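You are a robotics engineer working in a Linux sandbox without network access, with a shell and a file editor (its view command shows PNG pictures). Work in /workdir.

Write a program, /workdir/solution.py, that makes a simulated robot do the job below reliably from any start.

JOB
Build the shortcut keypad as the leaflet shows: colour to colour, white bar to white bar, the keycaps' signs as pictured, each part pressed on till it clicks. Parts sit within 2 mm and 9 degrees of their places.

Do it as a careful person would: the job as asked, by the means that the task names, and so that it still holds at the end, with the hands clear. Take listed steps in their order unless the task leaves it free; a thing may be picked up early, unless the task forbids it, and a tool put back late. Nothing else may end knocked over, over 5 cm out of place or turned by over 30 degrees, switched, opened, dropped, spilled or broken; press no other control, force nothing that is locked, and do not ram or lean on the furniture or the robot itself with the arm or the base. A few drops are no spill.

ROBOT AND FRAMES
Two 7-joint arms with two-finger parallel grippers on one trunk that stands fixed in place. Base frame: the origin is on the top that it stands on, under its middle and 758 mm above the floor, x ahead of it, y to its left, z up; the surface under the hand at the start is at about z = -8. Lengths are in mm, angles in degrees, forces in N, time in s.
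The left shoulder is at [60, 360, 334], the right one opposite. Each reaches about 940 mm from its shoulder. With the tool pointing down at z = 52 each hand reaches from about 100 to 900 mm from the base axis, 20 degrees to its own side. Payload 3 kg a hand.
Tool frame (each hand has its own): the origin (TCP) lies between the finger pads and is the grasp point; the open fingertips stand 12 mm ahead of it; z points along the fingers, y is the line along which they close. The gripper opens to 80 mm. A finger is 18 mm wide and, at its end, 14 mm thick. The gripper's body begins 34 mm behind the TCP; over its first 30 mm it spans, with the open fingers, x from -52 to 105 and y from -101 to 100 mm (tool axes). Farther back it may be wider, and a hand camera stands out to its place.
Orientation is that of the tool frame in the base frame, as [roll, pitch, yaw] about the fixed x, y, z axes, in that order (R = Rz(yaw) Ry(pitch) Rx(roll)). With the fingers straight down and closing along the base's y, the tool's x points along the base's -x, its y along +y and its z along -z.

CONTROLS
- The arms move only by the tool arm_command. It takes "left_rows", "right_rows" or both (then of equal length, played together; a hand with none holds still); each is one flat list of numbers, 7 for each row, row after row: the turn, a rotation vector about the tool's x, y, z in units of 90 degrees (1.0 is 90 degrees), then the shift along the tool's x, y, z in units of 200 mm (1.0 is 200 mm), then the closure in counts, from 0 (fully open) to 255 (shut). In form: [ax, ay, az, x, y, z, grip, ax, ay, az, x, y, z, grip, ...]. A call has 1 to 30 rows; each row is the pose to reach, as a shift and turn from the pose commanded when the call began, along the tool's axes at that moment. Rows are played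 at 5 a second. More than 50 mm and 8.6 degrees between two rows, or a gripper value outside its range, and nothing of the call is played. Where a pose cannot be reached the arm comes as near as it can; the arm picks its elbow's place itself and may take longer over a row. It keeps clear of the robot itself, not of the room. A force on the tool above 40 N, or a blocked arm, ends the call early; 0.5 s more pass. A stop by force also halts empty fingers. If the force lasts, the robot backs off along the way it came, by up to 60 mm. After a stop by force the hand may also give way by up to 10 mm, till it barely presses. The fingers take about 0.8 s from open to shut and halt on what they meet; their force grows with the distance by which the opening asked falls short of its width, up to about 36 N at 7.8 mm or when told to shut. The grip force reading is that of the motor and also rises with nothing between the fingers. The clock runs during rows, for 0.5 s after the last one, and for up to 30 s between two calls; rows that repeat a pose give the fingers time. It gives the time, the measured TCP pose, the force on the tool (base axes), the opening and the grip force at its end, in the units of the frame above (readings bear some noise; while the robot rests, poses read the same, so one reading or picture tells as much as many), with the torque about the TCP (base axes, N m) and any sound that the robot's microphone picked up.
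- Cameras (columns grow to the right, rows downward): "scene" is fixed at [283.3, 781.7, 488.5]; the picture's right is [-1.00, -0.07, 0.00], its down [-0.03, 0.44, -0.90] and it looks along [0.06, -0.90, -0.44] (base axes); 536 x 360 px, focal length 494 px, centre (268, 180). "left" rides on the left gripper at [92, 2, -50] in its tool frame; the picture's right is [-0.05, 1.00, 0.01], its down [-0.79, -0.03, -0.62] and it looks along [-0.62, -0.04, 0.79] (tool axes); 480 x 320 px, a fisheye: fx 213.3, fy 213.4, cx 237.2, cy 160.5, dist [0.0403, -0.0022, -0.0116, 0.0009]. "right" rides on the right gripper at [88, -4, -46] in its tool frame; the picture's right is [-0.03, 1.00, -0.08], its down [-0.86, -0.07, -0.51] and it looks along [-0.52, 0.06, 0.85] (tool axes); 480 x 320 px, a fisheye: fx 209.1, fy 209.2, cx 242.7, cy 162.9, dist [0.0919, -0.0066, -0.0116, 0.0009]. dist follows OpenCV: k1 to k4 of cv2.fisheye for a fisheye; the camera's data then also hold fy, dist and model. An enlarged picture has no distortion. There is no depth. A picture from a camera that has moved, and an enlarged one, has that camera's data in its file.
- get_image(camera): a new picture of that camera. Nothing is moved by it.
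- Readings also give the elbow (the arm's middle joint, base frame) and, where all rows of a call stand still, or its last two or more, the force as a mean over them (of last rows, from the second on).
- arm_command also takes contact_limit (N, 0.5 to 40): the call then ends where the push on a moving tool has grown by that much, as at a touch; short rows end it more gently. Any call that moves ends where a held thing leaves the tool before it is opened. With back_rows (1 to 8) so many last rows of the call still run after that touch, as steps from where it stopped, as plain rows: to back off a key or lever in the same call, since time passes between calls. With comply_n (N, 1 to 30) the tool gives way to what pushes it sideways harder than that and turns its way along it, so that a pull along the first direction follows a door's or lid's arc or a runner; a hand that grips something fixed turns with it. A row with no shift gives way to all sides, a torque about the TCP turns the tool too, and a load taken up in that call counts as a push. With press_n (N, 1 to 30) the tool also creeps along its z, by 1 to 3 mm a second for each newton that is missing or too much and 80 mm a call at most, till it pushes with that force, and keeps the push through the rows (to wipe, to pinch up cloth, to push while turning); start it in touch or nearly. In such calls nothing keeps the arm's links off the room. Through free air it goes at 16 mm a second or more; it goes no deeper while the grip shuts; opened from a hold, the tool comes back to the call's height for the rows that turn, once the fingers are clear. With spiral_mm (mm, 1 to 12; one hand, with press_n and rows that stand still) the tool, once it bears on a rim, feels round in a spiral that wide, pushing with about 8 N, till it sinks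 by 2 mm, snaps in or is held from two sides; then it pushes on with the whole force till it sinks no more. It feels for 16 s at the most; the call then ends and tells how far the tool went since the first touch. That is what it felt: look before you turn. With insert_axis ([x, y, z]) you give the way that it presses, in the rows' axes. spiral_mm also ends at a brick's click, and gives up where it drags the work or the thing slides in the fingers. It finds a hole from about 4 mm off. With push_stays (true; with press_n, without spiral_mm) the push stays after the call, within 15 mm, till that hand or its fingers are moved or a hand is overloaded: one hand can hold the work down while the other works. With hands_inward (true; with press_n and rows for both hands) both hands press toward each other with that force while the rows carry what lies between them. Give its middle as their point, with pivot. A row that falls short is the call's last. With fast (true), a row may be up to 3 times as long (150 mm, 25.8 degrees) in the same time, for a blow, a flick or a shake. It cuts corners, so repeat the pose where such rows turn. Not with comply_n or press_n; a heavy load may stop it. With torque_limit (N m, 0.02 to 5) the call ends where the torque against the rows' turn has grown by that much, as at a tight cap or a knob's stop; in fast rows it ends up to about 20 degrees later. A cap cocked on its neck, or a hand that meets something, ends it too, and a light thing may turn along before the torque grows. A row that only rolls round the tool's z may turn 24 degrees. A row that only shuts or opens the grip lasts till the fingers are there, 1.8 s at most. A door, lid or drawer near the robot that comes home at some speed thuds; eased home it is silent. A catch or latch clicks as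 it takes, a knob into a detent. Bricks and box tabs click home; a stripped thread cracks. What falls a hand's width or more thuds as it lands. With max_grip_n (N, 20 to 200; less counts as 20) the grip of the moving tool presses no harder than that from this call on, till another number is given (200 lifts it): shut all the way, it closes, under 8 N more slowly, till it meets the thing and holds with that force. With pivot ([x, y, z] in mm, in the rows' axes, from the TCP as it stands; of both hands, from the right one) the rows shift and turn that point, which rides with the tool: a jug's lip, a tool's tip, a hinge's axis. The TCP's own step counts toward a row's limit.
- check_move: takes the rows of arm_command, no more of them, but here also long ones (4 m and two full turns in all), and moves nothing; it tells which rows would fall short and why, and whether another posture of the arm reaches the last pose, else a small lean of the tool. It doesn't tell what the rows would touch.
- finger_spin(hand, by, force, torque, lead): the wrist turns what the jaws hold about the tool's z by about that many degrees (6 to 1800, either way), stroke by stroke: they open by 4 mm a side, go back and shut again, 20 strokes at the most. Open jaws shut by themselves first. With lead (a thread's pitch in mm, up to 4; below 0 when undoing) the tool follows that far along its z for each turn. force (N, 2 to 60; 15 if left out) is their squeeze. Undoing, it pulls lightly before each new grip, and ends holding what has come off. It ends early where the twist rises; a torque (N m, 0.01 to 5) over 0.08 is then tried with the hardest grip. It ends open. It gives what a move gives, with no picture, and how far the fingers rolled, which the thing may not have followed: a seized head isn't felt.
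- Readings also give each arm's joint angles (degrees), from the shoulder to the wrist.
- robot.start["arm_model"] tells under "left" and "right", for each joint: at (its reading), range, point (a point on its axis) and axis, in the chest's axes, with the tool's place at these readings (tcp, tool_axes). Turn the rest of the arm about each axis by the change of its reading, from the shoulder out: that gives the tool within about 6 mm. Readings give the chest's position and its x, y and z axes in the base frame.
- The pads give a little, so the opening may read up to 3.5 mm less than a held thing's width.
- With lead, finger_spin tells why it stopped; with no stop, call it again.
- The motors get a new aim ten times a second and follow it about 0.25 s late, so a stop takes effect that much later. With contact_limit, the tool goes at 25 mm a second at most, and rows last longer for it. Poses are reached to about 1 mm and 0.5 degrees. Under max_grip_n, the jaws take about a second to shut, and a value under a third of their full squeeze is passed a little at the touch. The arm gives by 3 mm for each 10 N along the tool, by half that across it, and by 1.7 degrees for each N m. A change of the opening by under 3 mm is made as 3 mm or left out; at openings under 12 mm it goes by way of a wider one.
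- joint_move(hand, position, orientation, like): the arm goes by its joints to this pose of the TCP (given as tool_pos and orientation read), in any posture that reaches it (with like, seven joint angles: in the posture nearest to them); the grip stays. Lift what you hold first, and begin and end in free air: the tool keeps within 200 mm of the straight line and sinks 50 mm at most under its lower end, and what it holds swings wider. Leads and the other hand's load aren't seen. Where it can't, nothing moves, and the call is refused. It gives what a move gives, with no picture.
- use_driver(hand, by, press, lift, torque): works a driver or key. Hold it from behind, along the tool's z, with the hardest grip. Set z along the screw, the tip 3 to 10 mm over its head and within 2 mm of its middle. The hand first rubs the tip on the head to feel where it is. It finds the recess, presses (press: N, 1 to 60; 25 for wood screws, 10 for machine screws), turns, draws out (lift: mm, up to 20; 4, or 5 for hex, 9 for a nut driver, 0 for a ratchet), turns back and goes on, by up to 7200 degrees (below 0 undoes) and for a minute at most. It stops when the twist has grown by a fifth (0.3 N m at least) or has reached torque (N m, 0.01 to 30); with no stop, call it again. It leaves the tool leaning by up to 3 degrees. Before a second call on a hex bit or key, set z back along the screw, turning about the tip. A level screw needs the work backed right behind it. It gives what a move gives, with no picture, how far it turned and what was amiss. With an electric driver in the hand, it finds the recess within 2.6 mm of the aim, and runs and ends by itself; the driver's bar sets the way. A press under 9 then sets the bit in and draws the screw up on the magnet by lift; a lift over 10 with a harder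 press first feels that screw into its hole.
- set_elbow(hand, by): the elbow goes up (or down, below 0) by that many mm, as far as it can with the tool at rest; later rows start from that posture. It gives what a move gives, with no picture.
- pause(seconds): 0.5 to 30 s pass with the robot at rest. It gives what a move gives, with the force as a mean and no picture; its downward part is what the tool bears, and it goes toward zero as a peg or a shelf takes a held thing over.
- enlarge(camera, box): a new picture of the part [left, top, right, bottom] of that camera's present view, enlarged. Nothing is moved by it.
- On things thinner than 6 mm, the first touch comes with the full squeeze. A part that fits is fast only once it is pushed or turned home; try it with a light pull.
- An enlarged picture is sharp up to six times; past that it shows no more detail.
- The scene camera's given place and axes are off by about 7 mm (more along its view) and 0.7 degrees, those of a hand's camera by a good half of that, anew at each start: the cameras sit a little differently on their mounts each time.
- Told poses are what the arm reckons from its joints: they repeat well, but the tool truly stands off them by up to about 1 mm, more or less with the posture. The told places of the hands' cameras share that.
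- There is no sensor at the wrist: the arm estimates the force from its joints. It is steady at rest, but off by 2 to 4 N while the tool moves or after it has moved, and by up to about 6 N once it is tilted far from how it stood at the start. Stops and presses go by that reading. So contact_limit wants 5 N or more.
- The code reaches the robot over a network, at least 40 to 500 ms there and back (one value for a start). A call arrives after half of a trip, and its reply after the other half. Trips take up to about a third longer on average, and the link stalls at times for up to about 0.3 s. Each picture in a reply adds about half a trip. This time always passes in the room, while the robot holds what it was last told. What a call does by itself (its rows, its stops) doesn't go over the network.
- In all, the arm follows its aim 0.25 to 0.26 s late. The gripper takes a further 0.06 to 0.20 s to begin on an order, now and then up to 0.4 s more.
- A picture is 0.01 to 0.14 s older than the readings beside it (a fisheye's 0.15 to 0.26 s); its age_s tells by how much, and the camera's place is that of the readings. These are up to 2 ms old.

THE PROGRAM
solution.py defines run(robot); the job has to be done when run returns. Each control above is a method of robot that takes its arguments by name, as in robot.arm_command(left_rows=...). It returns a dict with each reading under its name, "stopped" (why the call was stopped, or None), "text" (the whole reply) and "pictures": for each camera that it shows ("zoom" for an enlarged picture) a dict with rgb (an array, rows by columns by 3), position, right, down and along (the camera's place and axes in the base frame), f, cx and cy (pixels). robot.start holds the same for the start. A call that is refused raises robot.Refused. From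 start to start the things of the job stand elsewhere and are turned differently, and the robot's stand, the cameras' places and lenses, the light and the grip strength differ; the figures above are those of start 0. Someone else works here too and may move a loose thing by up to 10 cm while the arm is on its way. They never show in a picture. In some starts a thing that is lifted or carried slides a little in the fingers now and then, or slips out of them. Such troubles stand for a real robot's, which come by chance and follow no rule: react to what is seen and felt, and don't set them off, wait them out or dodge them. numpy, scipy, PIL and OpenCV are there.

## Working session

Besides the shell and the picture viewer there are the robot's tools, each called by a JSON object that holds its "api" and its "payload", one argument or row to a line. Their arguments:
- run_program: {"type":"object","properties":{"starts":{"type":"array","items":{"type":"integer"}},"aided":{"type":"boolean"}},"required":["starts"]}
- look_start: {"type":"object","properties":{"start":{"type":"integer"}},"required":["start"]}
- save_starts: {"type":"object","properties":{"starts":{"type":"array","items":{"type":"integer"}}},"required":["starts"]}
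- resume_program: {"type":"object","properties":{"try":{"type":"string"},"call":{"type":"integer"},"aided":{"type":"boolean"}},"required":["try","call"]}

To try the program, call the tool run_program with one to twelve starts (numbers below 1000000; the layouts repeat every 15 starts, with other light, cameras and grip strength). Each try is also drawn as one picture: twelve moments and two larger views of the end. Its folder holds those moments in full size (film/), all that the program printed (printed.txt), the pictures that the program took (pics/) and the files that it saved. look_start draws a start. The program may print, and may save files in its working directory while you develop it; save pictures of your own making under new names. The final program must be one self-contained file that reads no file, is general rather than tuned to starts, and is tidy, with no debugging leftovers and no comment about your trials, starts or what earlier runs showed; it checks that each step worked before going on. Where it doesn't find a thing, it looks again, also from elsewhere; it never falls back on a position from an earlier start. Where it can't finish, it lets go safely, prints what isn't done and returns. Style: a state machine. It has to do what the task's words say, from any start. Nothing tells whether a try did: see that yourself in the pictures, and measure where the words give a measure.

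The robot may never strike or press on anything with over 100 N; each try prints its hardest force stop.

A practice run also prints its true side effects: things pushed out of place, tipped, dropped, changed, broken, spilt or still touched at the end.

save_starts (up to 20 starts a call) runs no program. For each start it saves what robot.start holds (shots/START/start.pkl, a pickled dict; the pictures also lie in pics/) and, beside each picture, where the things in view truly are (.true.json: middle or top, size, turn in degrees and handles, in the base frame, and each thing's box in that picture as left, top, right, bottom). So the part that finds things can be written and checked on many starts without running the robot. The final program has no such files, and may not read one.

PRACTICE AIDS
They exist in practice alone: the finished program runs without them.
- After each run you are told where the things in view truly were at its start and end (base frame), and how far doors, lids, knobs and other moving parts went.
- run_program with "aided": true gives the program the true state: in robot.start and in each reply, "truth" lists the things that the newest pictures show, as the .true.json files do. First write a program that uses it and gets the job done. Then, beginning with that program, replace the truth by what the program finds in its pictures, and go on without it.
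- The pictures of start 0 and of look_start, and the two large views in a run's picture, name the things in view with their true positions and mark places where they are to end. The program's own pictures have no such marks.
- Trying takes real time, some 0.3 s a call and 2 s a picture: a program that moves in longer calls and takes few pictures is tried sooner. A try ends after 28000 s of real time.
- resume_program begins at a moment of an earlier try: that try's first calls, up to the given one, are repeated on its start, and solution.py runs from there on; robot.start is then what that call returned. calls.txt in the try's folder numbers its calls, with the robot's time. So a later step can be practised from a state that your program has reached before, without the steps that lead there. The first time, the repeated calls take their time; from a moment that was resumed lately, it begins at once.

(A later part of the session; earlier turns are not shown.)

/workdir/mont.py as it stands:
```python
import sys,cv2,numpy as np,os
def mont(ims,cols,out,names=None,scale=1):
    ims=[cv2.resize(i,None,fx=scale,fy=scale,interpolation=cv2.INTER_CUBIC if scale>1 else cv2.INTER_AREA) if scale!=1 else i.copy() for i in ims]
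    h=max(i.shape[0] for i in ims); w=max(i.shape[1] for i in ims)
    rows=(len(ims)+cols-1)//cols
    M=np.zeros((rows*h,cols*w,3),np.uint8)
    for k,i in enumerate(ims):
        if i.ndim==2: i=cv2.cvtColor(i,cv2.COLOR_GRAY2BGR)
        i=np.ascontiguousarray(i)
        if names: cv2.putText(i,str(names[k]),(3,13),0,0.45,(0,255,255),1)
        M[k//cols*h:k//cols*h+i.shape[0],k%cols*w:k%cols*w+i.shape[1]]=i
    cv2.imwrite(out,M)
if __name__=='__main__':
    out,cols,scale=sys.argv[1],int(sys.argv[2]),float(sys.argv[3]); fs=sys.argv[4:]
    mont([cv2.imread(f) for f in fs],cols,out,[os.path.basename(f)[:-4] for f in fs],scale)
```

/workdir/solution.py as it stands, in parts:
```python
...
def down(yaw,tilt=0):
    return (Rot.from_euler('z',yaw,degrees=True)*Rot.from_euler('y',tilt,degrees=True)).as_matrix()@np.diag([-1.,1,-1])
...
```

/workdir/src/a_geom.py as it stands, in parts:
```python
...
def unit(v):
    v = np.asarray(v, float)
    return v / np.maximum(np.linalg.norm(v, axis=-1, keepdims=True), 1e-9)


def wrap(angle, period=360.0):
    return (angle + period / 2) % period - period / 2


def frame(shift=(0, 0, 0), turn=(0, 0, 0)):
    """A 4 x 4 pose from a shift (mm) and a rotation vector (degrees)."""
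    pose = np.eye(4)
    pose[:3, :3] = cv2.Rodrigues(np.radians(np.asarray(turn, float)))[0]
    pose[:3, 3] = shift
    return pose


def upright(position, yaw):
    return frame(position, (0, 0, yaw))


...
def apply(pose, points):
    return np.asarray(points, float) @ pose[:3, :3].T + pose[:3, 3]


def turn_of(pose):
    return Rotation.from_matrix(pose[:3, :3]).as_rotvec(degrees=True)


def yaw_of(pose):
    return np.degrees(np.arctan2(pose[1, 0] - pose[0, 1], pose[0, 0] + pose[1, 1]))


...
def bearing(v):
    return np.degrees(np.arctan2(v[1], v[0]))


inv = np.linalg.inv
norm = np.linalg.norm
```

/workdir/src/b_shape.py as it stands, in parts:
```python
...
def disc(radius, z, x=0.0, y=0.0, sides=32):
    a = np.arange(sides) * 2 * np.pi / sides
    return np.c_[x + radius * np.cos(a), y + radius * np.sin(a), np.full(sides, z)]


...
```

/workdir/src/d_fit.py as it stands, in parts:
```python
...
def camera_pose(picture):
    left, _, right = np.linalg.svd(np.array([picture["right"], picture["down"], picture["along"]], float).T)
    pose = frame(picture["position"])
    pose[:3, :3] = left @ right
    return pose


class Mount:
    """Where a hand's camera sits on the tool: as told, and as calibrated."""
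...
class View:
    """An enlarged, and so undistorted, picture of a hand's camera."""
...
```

View /workdir/v/a.png

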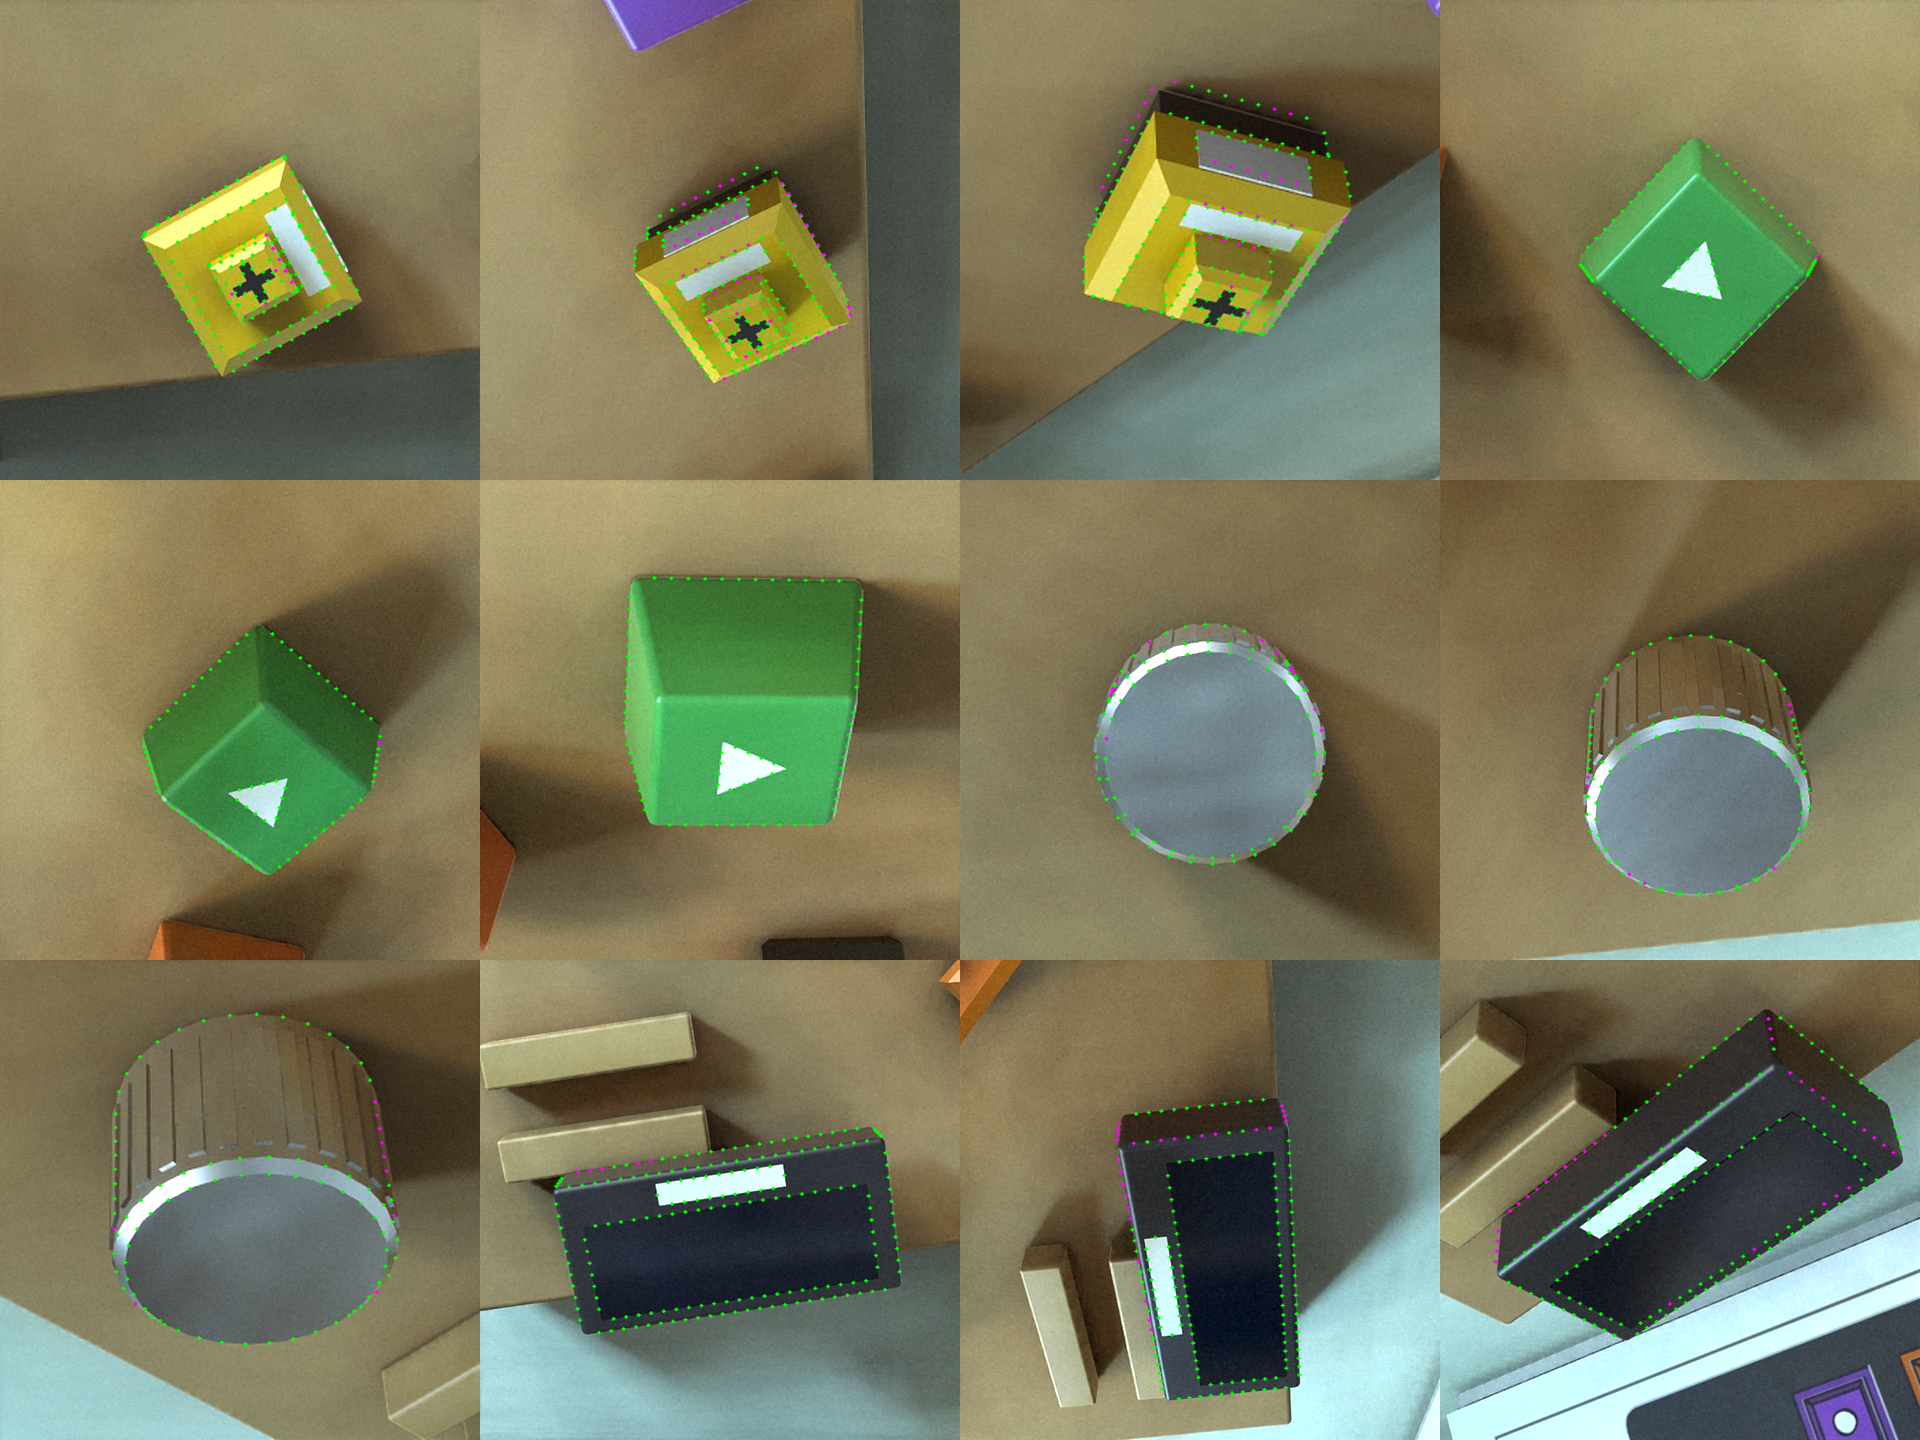

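View /workdir/v/b.png

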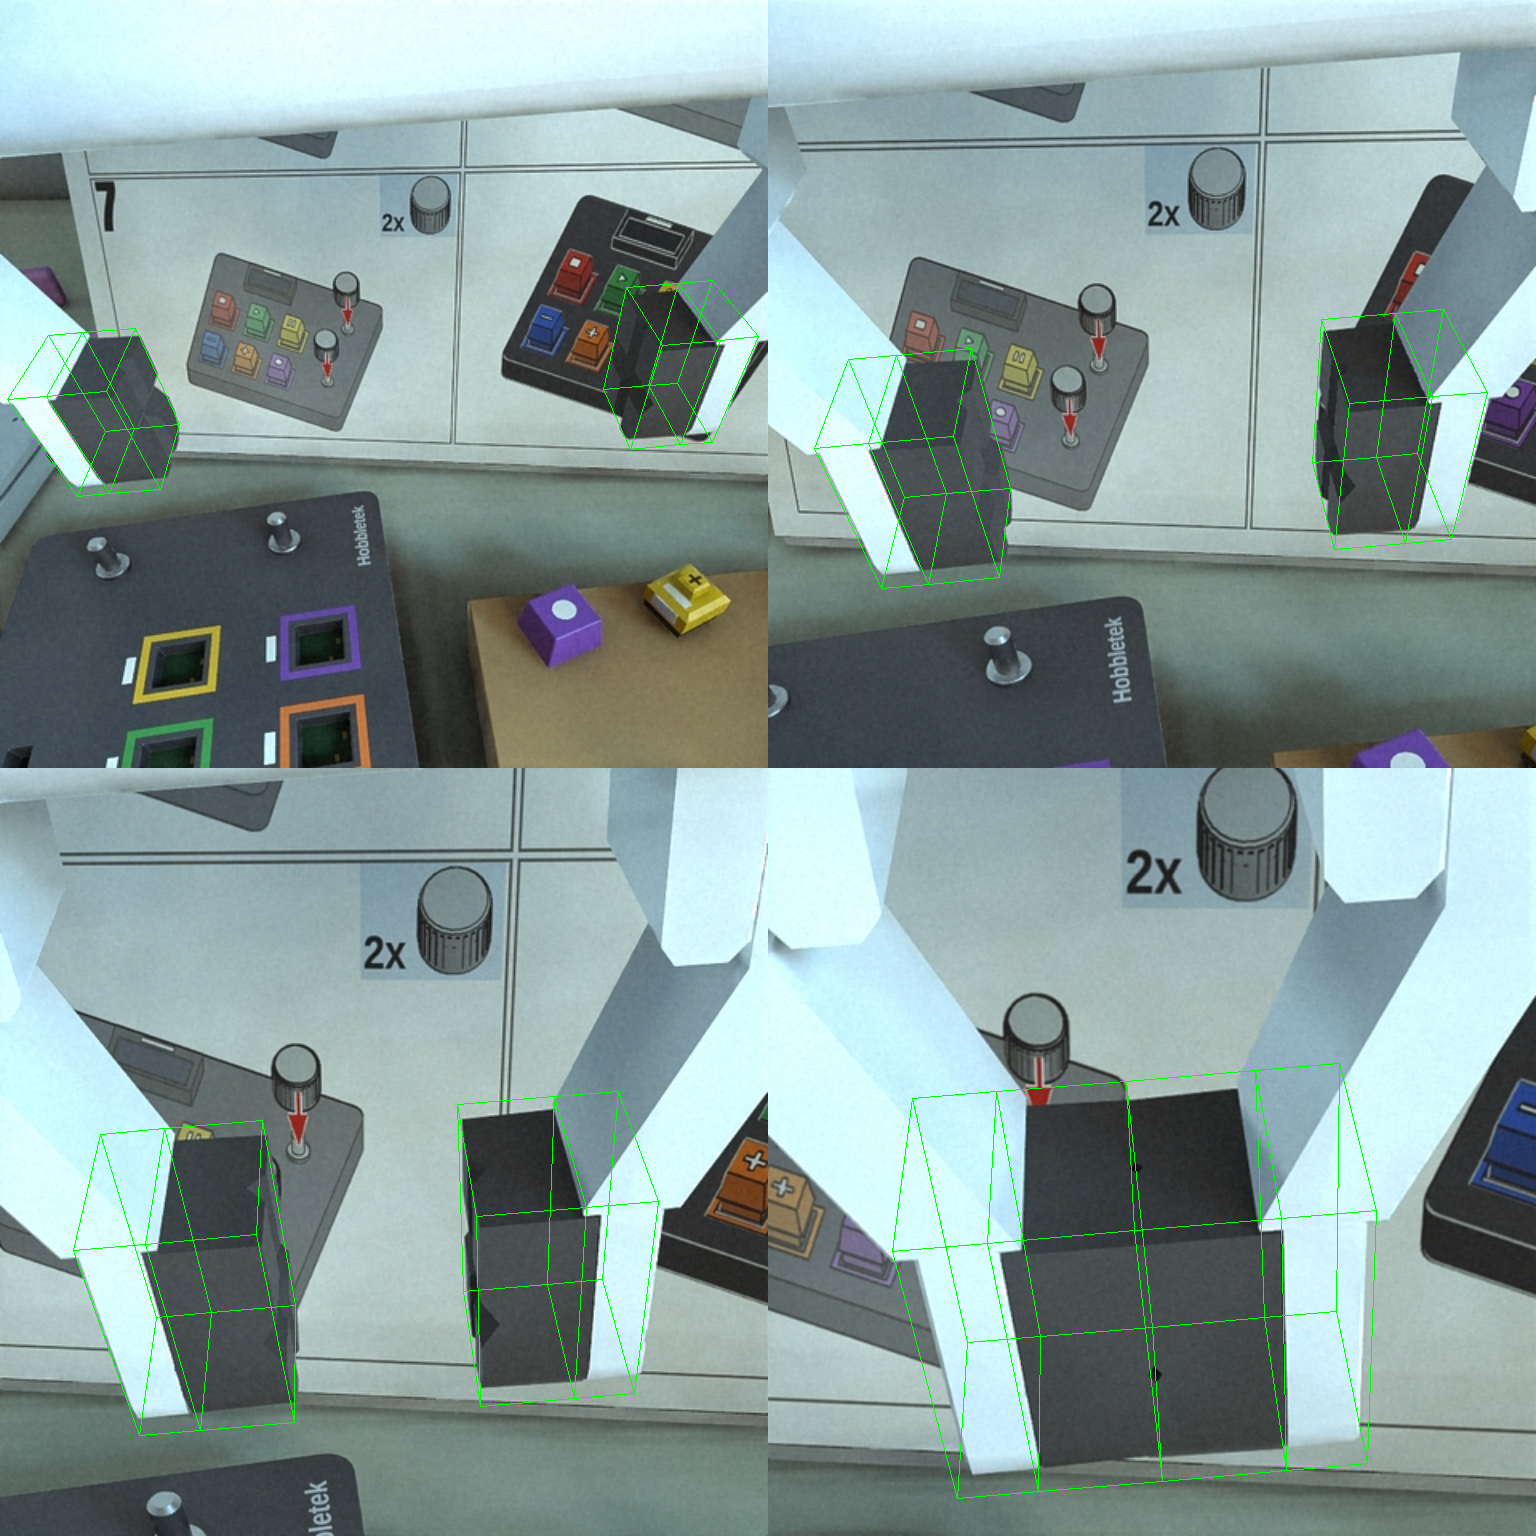

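```bash
cd /workdir && cat > src/f_arm.py <<'E'

# ---------------------------------------------------------------- arms

DOWN = np.diag([-1.0, 1.0, -1.0, 1.0])
FINGERTIP = 12.0
STIFFNESS = 3.2


def tool_pose(position, heading, tilt=0.0):
    """Fingers down, the camera looking toward heading; a tilt turns its look further down."""
    return upright(position, heading) @ frame(turn=(0, tilt, 0)) @ DOWN


def raised(pose, by):
    return frame((0, 0, by)) @ pose


def at_height(pose, z):
    return raised(pose, z - pose[2, 3])


class Trouble(Exception):
    """A step did not work out."""


class Arm:
    def __init__(self, robot, side):
        self.robot, self.side = robot, side
        self.reading = robot.start
        model = robot.start["arm_model"][side]
        self.shoulder = np.add(robot.start["chest position"], model["point"][0])[:2]
        to_middle = (np.mean(model["range"][6]) - model["at"][6]) * np.sign(model["axis"][6][2])
        self.easy_heading = wrap(yaw_of(self.pose @ DOWN) + to_middle - bearing(self.pose[:2, 3] - self.shoulder))
        self.lens = robot.start["pictures"][side]
        self.mount = Mount(inv(self.pose) @ camera_pose(self.lens))
        self.opening = self.gap
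        self.sounds = []

    @property
    def pose(self):
        pose = frame(self.reading[self.side + "_tool_pos"])
        pose[:3, :3] = Rotation.from_euler("xyz", self.reading[self.side + "_orientation"], degrees=True).as_matrix()
        return pose

    @property
    def gap(self):
        return self.reading[self.side + "_finger_gap"]

    @property
    def force(self):
        return np.array(self.reading[self.side + "_wrist_force"])

    def radius(self, point):
        return norm(point[:2] - self.shoulder)

    def twist(self, pose):
        """How far the wrist is turned from the middle of its range at this pose."""
        return wrap(yaw_of(pose @ DOWN) - bearing(pose[:2, 3] - self.shoulder) - self.easy_heading)

    def path(self, start, end, step, turn=8.0):
        """Poses from start to end, within the wrist's range and clear of the arm's own foot."""
        ends = []
        for pose in (start, end):
            heading = bearing(pose[:2, 3] - self.shoulder) + self.easy_heading + self.twist(pose)
            ends.append(np.r_[pose[:3, 3], heading, turn_of(upright((0, 0, 0), -heading) @ pose @ DOWN)])
        span = ends[1] - ends[0]
        if norm(span[:2]) < 30 and abs(wrap(span[3])) < 15:
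            span[3] = wrap(span[3])
        count = int(max(norm(span[:3]) / step, norm(span[3:]) / turn)) + 1
        closest = min(self.radius(ends[0]), self.radius(ends[1]), 300)
        poses = []
        for k in range(1, count + 1):
            now = ends[0] + span * k / count
            now[:2] = self.shoulder + unit(now[:2] - self.shoulder) * max(self.radius(now), closest)
            poses.append(upright(now[:3], now[3]) @ frame(turn=now[4:]) @ DOWN)
        return poses

    def rows(self, poses):
        back, closure = inv(self.pose), round(255 * (1 - np.clip(self.opening, 0, 80) / 80))
        steps = [back @ pose for pose in poses]
        return {self.side + "_rows": [float(v) for s in steps for v in (*turn_of(s) / 90, *s[:3, 3] / 200, closure)]}

    def play(self, poses, **options):
        """Plays the poses as rows; says whether a force stopped them."""
        for first in range(0, len(poses), 30):
            self.reading = self.robot.arm_command(**self.rows(poses[first:first + 30]), **options)
            self.sounds += [str(value) for name, value in self.reading.items() if "sound" in name]
            if self.reading["stopped"]:
                return True
        return False

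    def reaches(self, *stations):
        """Whether the arm can pass through these poses from where it is."""
        legs = zip((self.pose,) + stations, stations)
        poses = [pose for start, end in legs for pose in self.path(start, end, 120, 60)]
        return "short" not in self.robot.check_move(**self.rows(poses[-30:]))["text"]

    def go(self, *stations, step=35.0, **options):
        """Moves through free air by way of these poses and settles at the last."""
        legs = zip((self.pose,) + stations, stations)
        poses = [pose for start, end in legs for pose in self.path(start, end, step) + [end]]
        if self.play(poses + [stations[-1]], **options):
            raise Trouble("the move was stopped: " + self.reading["stopped"])
        miss = inv(self.pose) @ stations[-1]
        if norm(miss[:3, 3]) > 4 or norm(turn_of(miss)) > 3:
            raise Trouble("the arm fell short of its pose")

    def open(self, opening):
        self.opening = opening
        self.play([self.pose] * 2)

    def look(self, points):
        """An enlarged picture that shows these points."""
        local = apply(inv(self.pose @ self.mount.true), points)
        local[:, 2] = np.maximum(local[:, 2], 0.5 * norm(local[:, :2], axis=1))
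        lens, size = self.lens, np.array(self.lens["rgb"].shape[1::-1])
        matrix = np.array([[lens["f"], 0, lens["cx"]], [0, lens["fy"], lens["cy"]], [0, 0, 1]])
        pixels = cv2.fisheye.projectPoints(local[None], np.zeros(3), np.zeros(3), matrix,
                                           np.array(lens["dist"], float))[0][0]
        low = np.clip(pixels.min(0), 0, size - 40)
        high = np.clip(pixels.max(0), low + 40, size)
        reply = self.robot.enlarge(camera=self.side, box=[int(v) for v in (*low, *high)])
        return View(reply["pictures"]["zoom"], self.mount, self.gap)

    def aimed(self, target, distance, heading, tilt):
        """The tool pose at which the camera looks at the target from this distance."""
        camera = tool_pose((0, 0, 0), heading, tilt) @ self.mount.true
        return tool_pose(target - camera[:3, 3] - distance * camera[:3, 2], heading, tilt)

E
cat > survey.py <<'E'
import pickle
def ring(c,r): return disc(r,c[2],c[0],c[1],8)
def run(robot):
    T={}
    def note(r):
        for t in r['truth']:
            n=t['name']
            if n=='volume knob': n+=str(t['centre'][:2])
            T[n]=t
    note(robot.start)
    L,R=Arm(robot,'left'),Arm(robot,'right'); V=[]
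    class Spy:
        def __getattr__(s,n):
            def f(**k):
                r=getattr(robot,n)(**k); note(r); s.last=r; return r
            return f
    spy=Spy(); L.robot=R.robot=spy
    def shot(a,tag,P):
        a.look(P); V.append(dict(tag=tag,side=a.side,pic=spy.last['pictures']['zoom'],gap=a.gap))
    print(L.easy_heading,R.easy_heading)
    for a in (R,L):
        up=at_height(a.pose,520); park=tool_pose((*(a.shoulder+(280,0)),540),0)
        print(a.side,a.reaches(up,park)); a.go(up,park); print(a.reading[a.side+'_joint angles'],a.reading[a.side+'_elbow'])
    L.go(L.aimed(np.array([290,80,0]),540,0,32))
    for y in (-330,0,330): shot(L,'wide',ring((290,y,15),230))
    case=np.array(T['keypad case']['centre']); P=np.array([t['centre'] for n,t in T.items() if 'key ' in n or 'keycap' in n]); b=(P.min(0)+P.max(0))/2
    def merit(a): return min(min(a.radius(p)-200,800-a.radius(p)) for p in list(P)+list(ring(case,50)))
    a=max((L,R),key=merit); print('arm',a.side,merit(L),merit(R))
    if a is R: L.go(tool_pose((*(L.shoulder+(280,0)),540),0))
    mid=(case+b)/2+(40,-20,0)
    for d in ((-20,110),(60,20),(-20,-60),(-60,30)):
        a.go(a.aimed(mid+(*d,0),460,0,32)); shot(a,'stereo',ring(mid,330))
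    shot(a,'board',ring(b,160)); shot(a,'case',ring(case,110))
    shot(a,'x',ring(b+(150,-400,0),100)); shot(a,'x',ring(b+(270,100,100),50))
    if 'keypad leaflet' in T:
        t=T['keypad leaflet']; F=upright(t['centre'],t['yaw'])
        a.go(a.aimed(mid+(20,20,0),300,0,20))
        shot(a,'leaf',ring(apply(F,[140,-70,-95]),50)); shot(a,'leaf',np.vstack([ring(apply(F,[x,0,0]),110) for x in(-100,100)]))
    for n in ('keypad leaflet','desk lamp','keypad parts board','pen pot'): print(T.get(n))
    pickle.dump(dict(V=V,T=T,told=dict(left=L.mount.told,right=R.mount.told)),open('views.pkl','wb'))
E
cat src/a_geom.py src/b_shape.py src/d_fit.py src/f_arm.py survey.py > solution.py
```

```text
(no output)
```

{"api": "run_program", "payload": {
  "starts": [9,3],
  "aided": true
}}

```text
start 9: the program ran to its end; ended at 30 s after 21 calls; force stops 0; side effects: none; picture: runs/010_start9/film.png
truly, at the start (base frame, mm): keypad case middle [212.0, 258.0, 7.0], turned -162.0 degrees; red key switch middle [296.0, 113.0, 22.0], turned -158.0 degrees; red keycap middle [292.0, -15.0, 20.0], turned 76.0 degrees; green key switch middle [247.0, 81.0, 22.0], turned -86.0 degrees; green keycap middle [238.0, 111.0, 20.0], turned -167.0 degrees; yellow key switch middle [235.0, -31.0, 22.0], turned -134.0 degrees; yellow keycap middle [304.0, 27.0, 20.0], turned 106.0 degrees; blue key switch middle [174.0, 13.0, 22.0], turned -176.0 degrees; blue keycap middle [249.0, -72.0, 20.0], turned 11.0 degrees; orange key switch middle [247.0, 30.0, 22.0], turned 43.0 degrees; orange keycap middle [196.0, 115.0, 20.0], turned 155.0 degrees; purple key switch middle [301.0, 63.0, 22.0], turned 82.0 degrees; purple keycap middle [181.0, -19.0, 20.0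], turned 23.0 degrees; volume knob middle [190.0, -49.0, 22.0], turned -128.0 degrees; volume knob middle [186.0, 79.0, 22.0], turned -169.0 degrees; display middle [293.0, -63.0, 22.0], turned 92.0 degrees
truly, at the end (base frame, mm): keypad case middle [212.0, 258.0, 7.0], turned -162.0 degrees; red key switch middle [296.0, 113.0, 22.0], turned -158.0 degrees; red keycap middle [292.0, -15.0, 20.0], turned 76.0 degrees; green key switch middle [247.0, 81.0, 22.0], turned -86.0 degrees; green keycap middle [238.0, 111.0, 20.0], turned -167.0 degrees; yellow key switch middle [235.0, -31.0, 22.0], turned -134.0 degrees; yellow keycap middle [304.0, 27.0, 20.0], turned 106.0 degrees; blue key switch middle [174.0, 13.0, 22.0], turned -176.0 degrees; blue keycap middle [249.0, -72.0, 20.0], turned 11.0 degrees; orange key switch middle [247.0, 30.0, 22.0], turned 43.0 degrees; orange keycap middle [196.0, 115.0, 20.0], turned 155.0 degrees; purple key switch middle [301.0, 63.0, 22.0], turned 82.0 degrees; purple keycap middle [181.0, -19.0, 20.0], turned 23.0 degrees; volume knob middle [190.0, -49.0, 22.0], turned -128.0 degrees; volume knob middle [186.0, 79.0, 22.0], turned -169.0 degrees; display middle [293.0, -63.0, 22.0], turned 92.0 degrees
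-44.91006924770761 45.191780919598756
right True
[25.0, -49.4, -13.5, 128.4, -10.4, 100.0, 14.2] [-102.0, -456.9, 601.0]
left True
[-5.4, -47.3, 3.0, 128.8, 2.2, 98.4, -3.0] [-115.0, 339.0, 609.0]
arm right -65.65906149701911 114.9248216436389
None
None
None
None

start 3: the program ran to its end; ended at 23 s after 21 calls; force stops 0; side effects: none; picture: runs/010_start3/film.png
truly, at the start (base frame, mm): keypad case middle [260.0, -185.0, 9.0], turned 100.0 degrees; red key switch middle [308.0, -315.0, 24.0], turned 5.0 degrees; red keycap middle [418.0, -397.0, 22.0], turned -143.0 degrees; green key switch middle [371.0, -310.0, 24.0], turned 130.0 degrees; green keycap middle [451.0, -413.0, 22.0], turned -77.0 degrees; yellow key switch middle [335.0, -412.0, 24.0], turned -157.0 degrees; yellow keycap middle [430.0, -291.0, 22.0], turned 135.0 degrees; blue key switch middle [325.0, -372.0, 24.0], turned -46.0 degrees; blue keycap middle [385.0, -433.0, 22.0], turned 132.0 degrees; orange key switch middle [332.0, -442.0, 24.0], turned 86.0 degrees; orange keycap middle [370.0, -344.0, 22.0], turned 88.0 degrees; purple key switch middle [434.0, -343.0, 24.0], turned -159.0 degrees; purple keycap middle [379.0, -376.0, 22.0], turned 100.0 degrees; volume knob middle [339.0, -476.0, 24.0], turned -39.0 degrees; volume knob middle [405.0, -480.0, 24.0], turned -166.0 degrees; display middle [447.0, -469.0, 23.0], turned 100.0 degrees
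truly, at the end (base frame, mm): keypad case middle [260.0, -185.0, 9.0], turned 100.0 degrees; red key switch middle [308.0, -315.0, 24.0], turned 5.0 degrees; red keycap middle [418.0, -397.0, 22.0], turned -143.0 degrees; green key switch middle [371.0, -310.0, 24.0], turned 130.0 degrees; green keycap middle [451.0, -413.0, 22.0], turned -77.0 degrees; yellow key switch middle [335.0, -412.0, 24.0], turned -157.0 degrees; yellow keycap middle [430.0, -291.0, 22.0], turned 135.0 degrees; blue key switch middle [325.0, -372.0, 24.0], turned -46.0 degrees; blue keycap middle [385.0, -433.0, 22.0], turned 132.0 degrees; orange key switch middle [332.0, -442.0, 24.0], turned 86.0 degrees; orange keycap middle [370.0, -344.0, 22.0], turned 88.0 degrees; purple key switch middle [434.0, -343.0, 24.0], turned -159.0 degrees; purple keycap middle [379.0, -376.0, 22.0], turned 100.0 degrees; volume knob middle [339.0, -476.0, 24.0], turned -39.0 degrees; volume knob middle [405.0, -480.0, 24.0], turned -166.0 degrees; display middle [447.0, -469.0, 23.0], turned 100.0 degrees
-45.426142751047564 62.95223051049163
right True
[11.1, -47.6, -6.1, 128.7, -4.5, 98.8, 6.2] [-112.9, -403.0, 608.0]
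left True
[30.8, -50.5, -16.5, 128.2, -12.9, 100.8, 17.7] [-94.0, 479.1, 596.0]
arm right -66.26208505278589 15.890008350327463
None
None
None
None
```

```bash
cd /workdir; python mont.py v/a.png 4 1 runs/010_start9/pics/*zoom.png; python mont.py v/b.png 4 1 runs/010_start3/pics/*zoom.png
```

```text
(no output)
```

View /workdir/v/a.png

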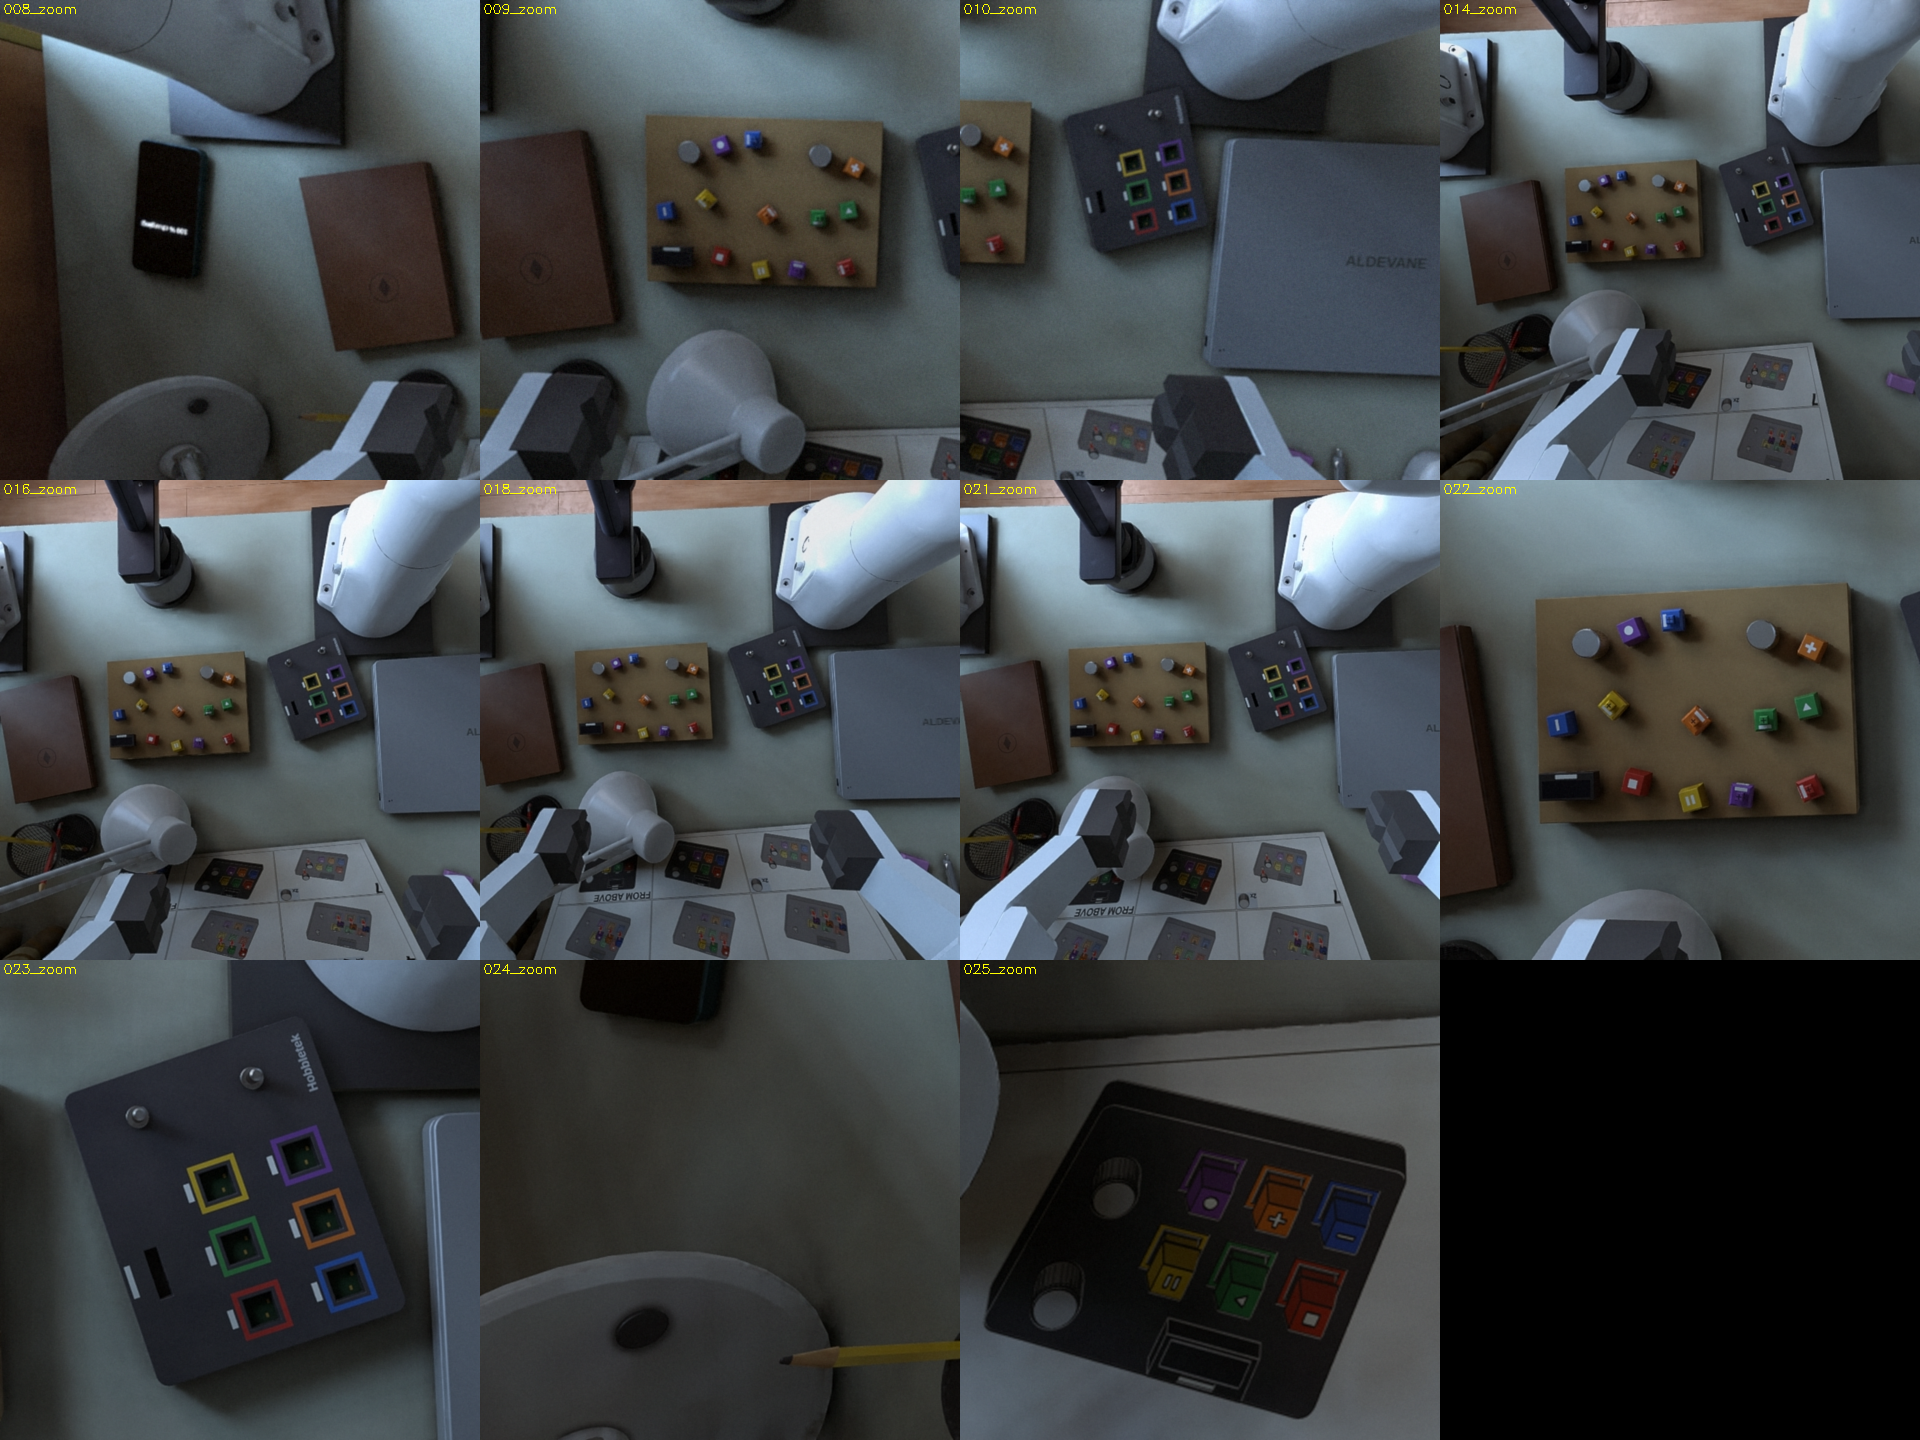

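View /workdir/runs/010_start9/film.png

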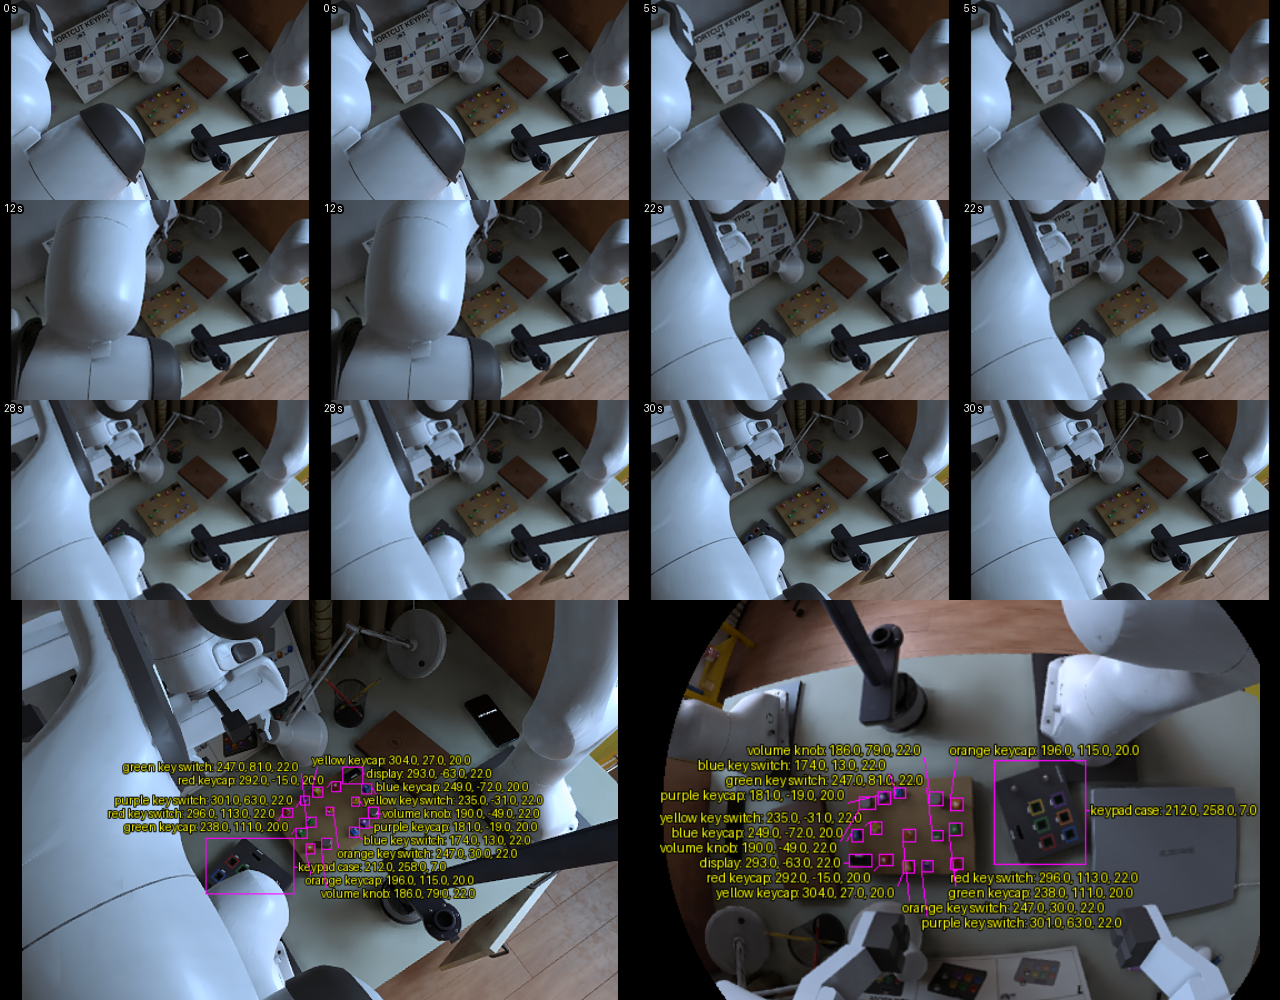

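```bash
cd /workdir && python - <<'E'
s=open('src/f_arm.py').read()
a=s.index('        to_middle ='); b=s.index('        self.lens =')
s=s[:a]+'        self.easy_heading = np.mean(model["range"][6]) * np.sign(model["axis"][6][2])\n'+s[b:]
open('src/f_arm.py','w').write(s)
s=open('survey.py').read()
a=s.index('    mid=(case+b)/2'); b=s.index('    pickle.dump')
s=s[:a]+'''    mid=(case+b)/2+(60,-20,0)
    for d in ((30,110),(90,20),(30,-70),(-10,30)):
        a.go(a.aimed(mid+(*d,0),480,0,18)); shot(a,'stereo',ring(mid,330))
    a.go(a.aimed(mid+(140,0,60),400,0,5))
    shot(a,'leaf',ring(b+(210,-30,50),110)); shot(a,'leaf',ring(b+(290,100,130),240))
    a.go(a.aimed(b,420,0,34))
    shot(a,'board',ring(b,160)); shot(a,'case',ring(case,110))
'''+s[b:]
s=s.replace("print(a.side,a.reaches(up,park)); a.go(up,park); print(a.reading[a.side+'_joint angles'],a.reading[a.side+'_elbow'])","a.go(up,park)").replace("    print(L.easy_heading,R.easy_heading)\n","")
open('survey.py','w').write(s)
E
cat src/a_geom.py src/b_shape.py src/d_fit.py src/f_arm.py survey.py > solution.py
```

```text
(no output)
```

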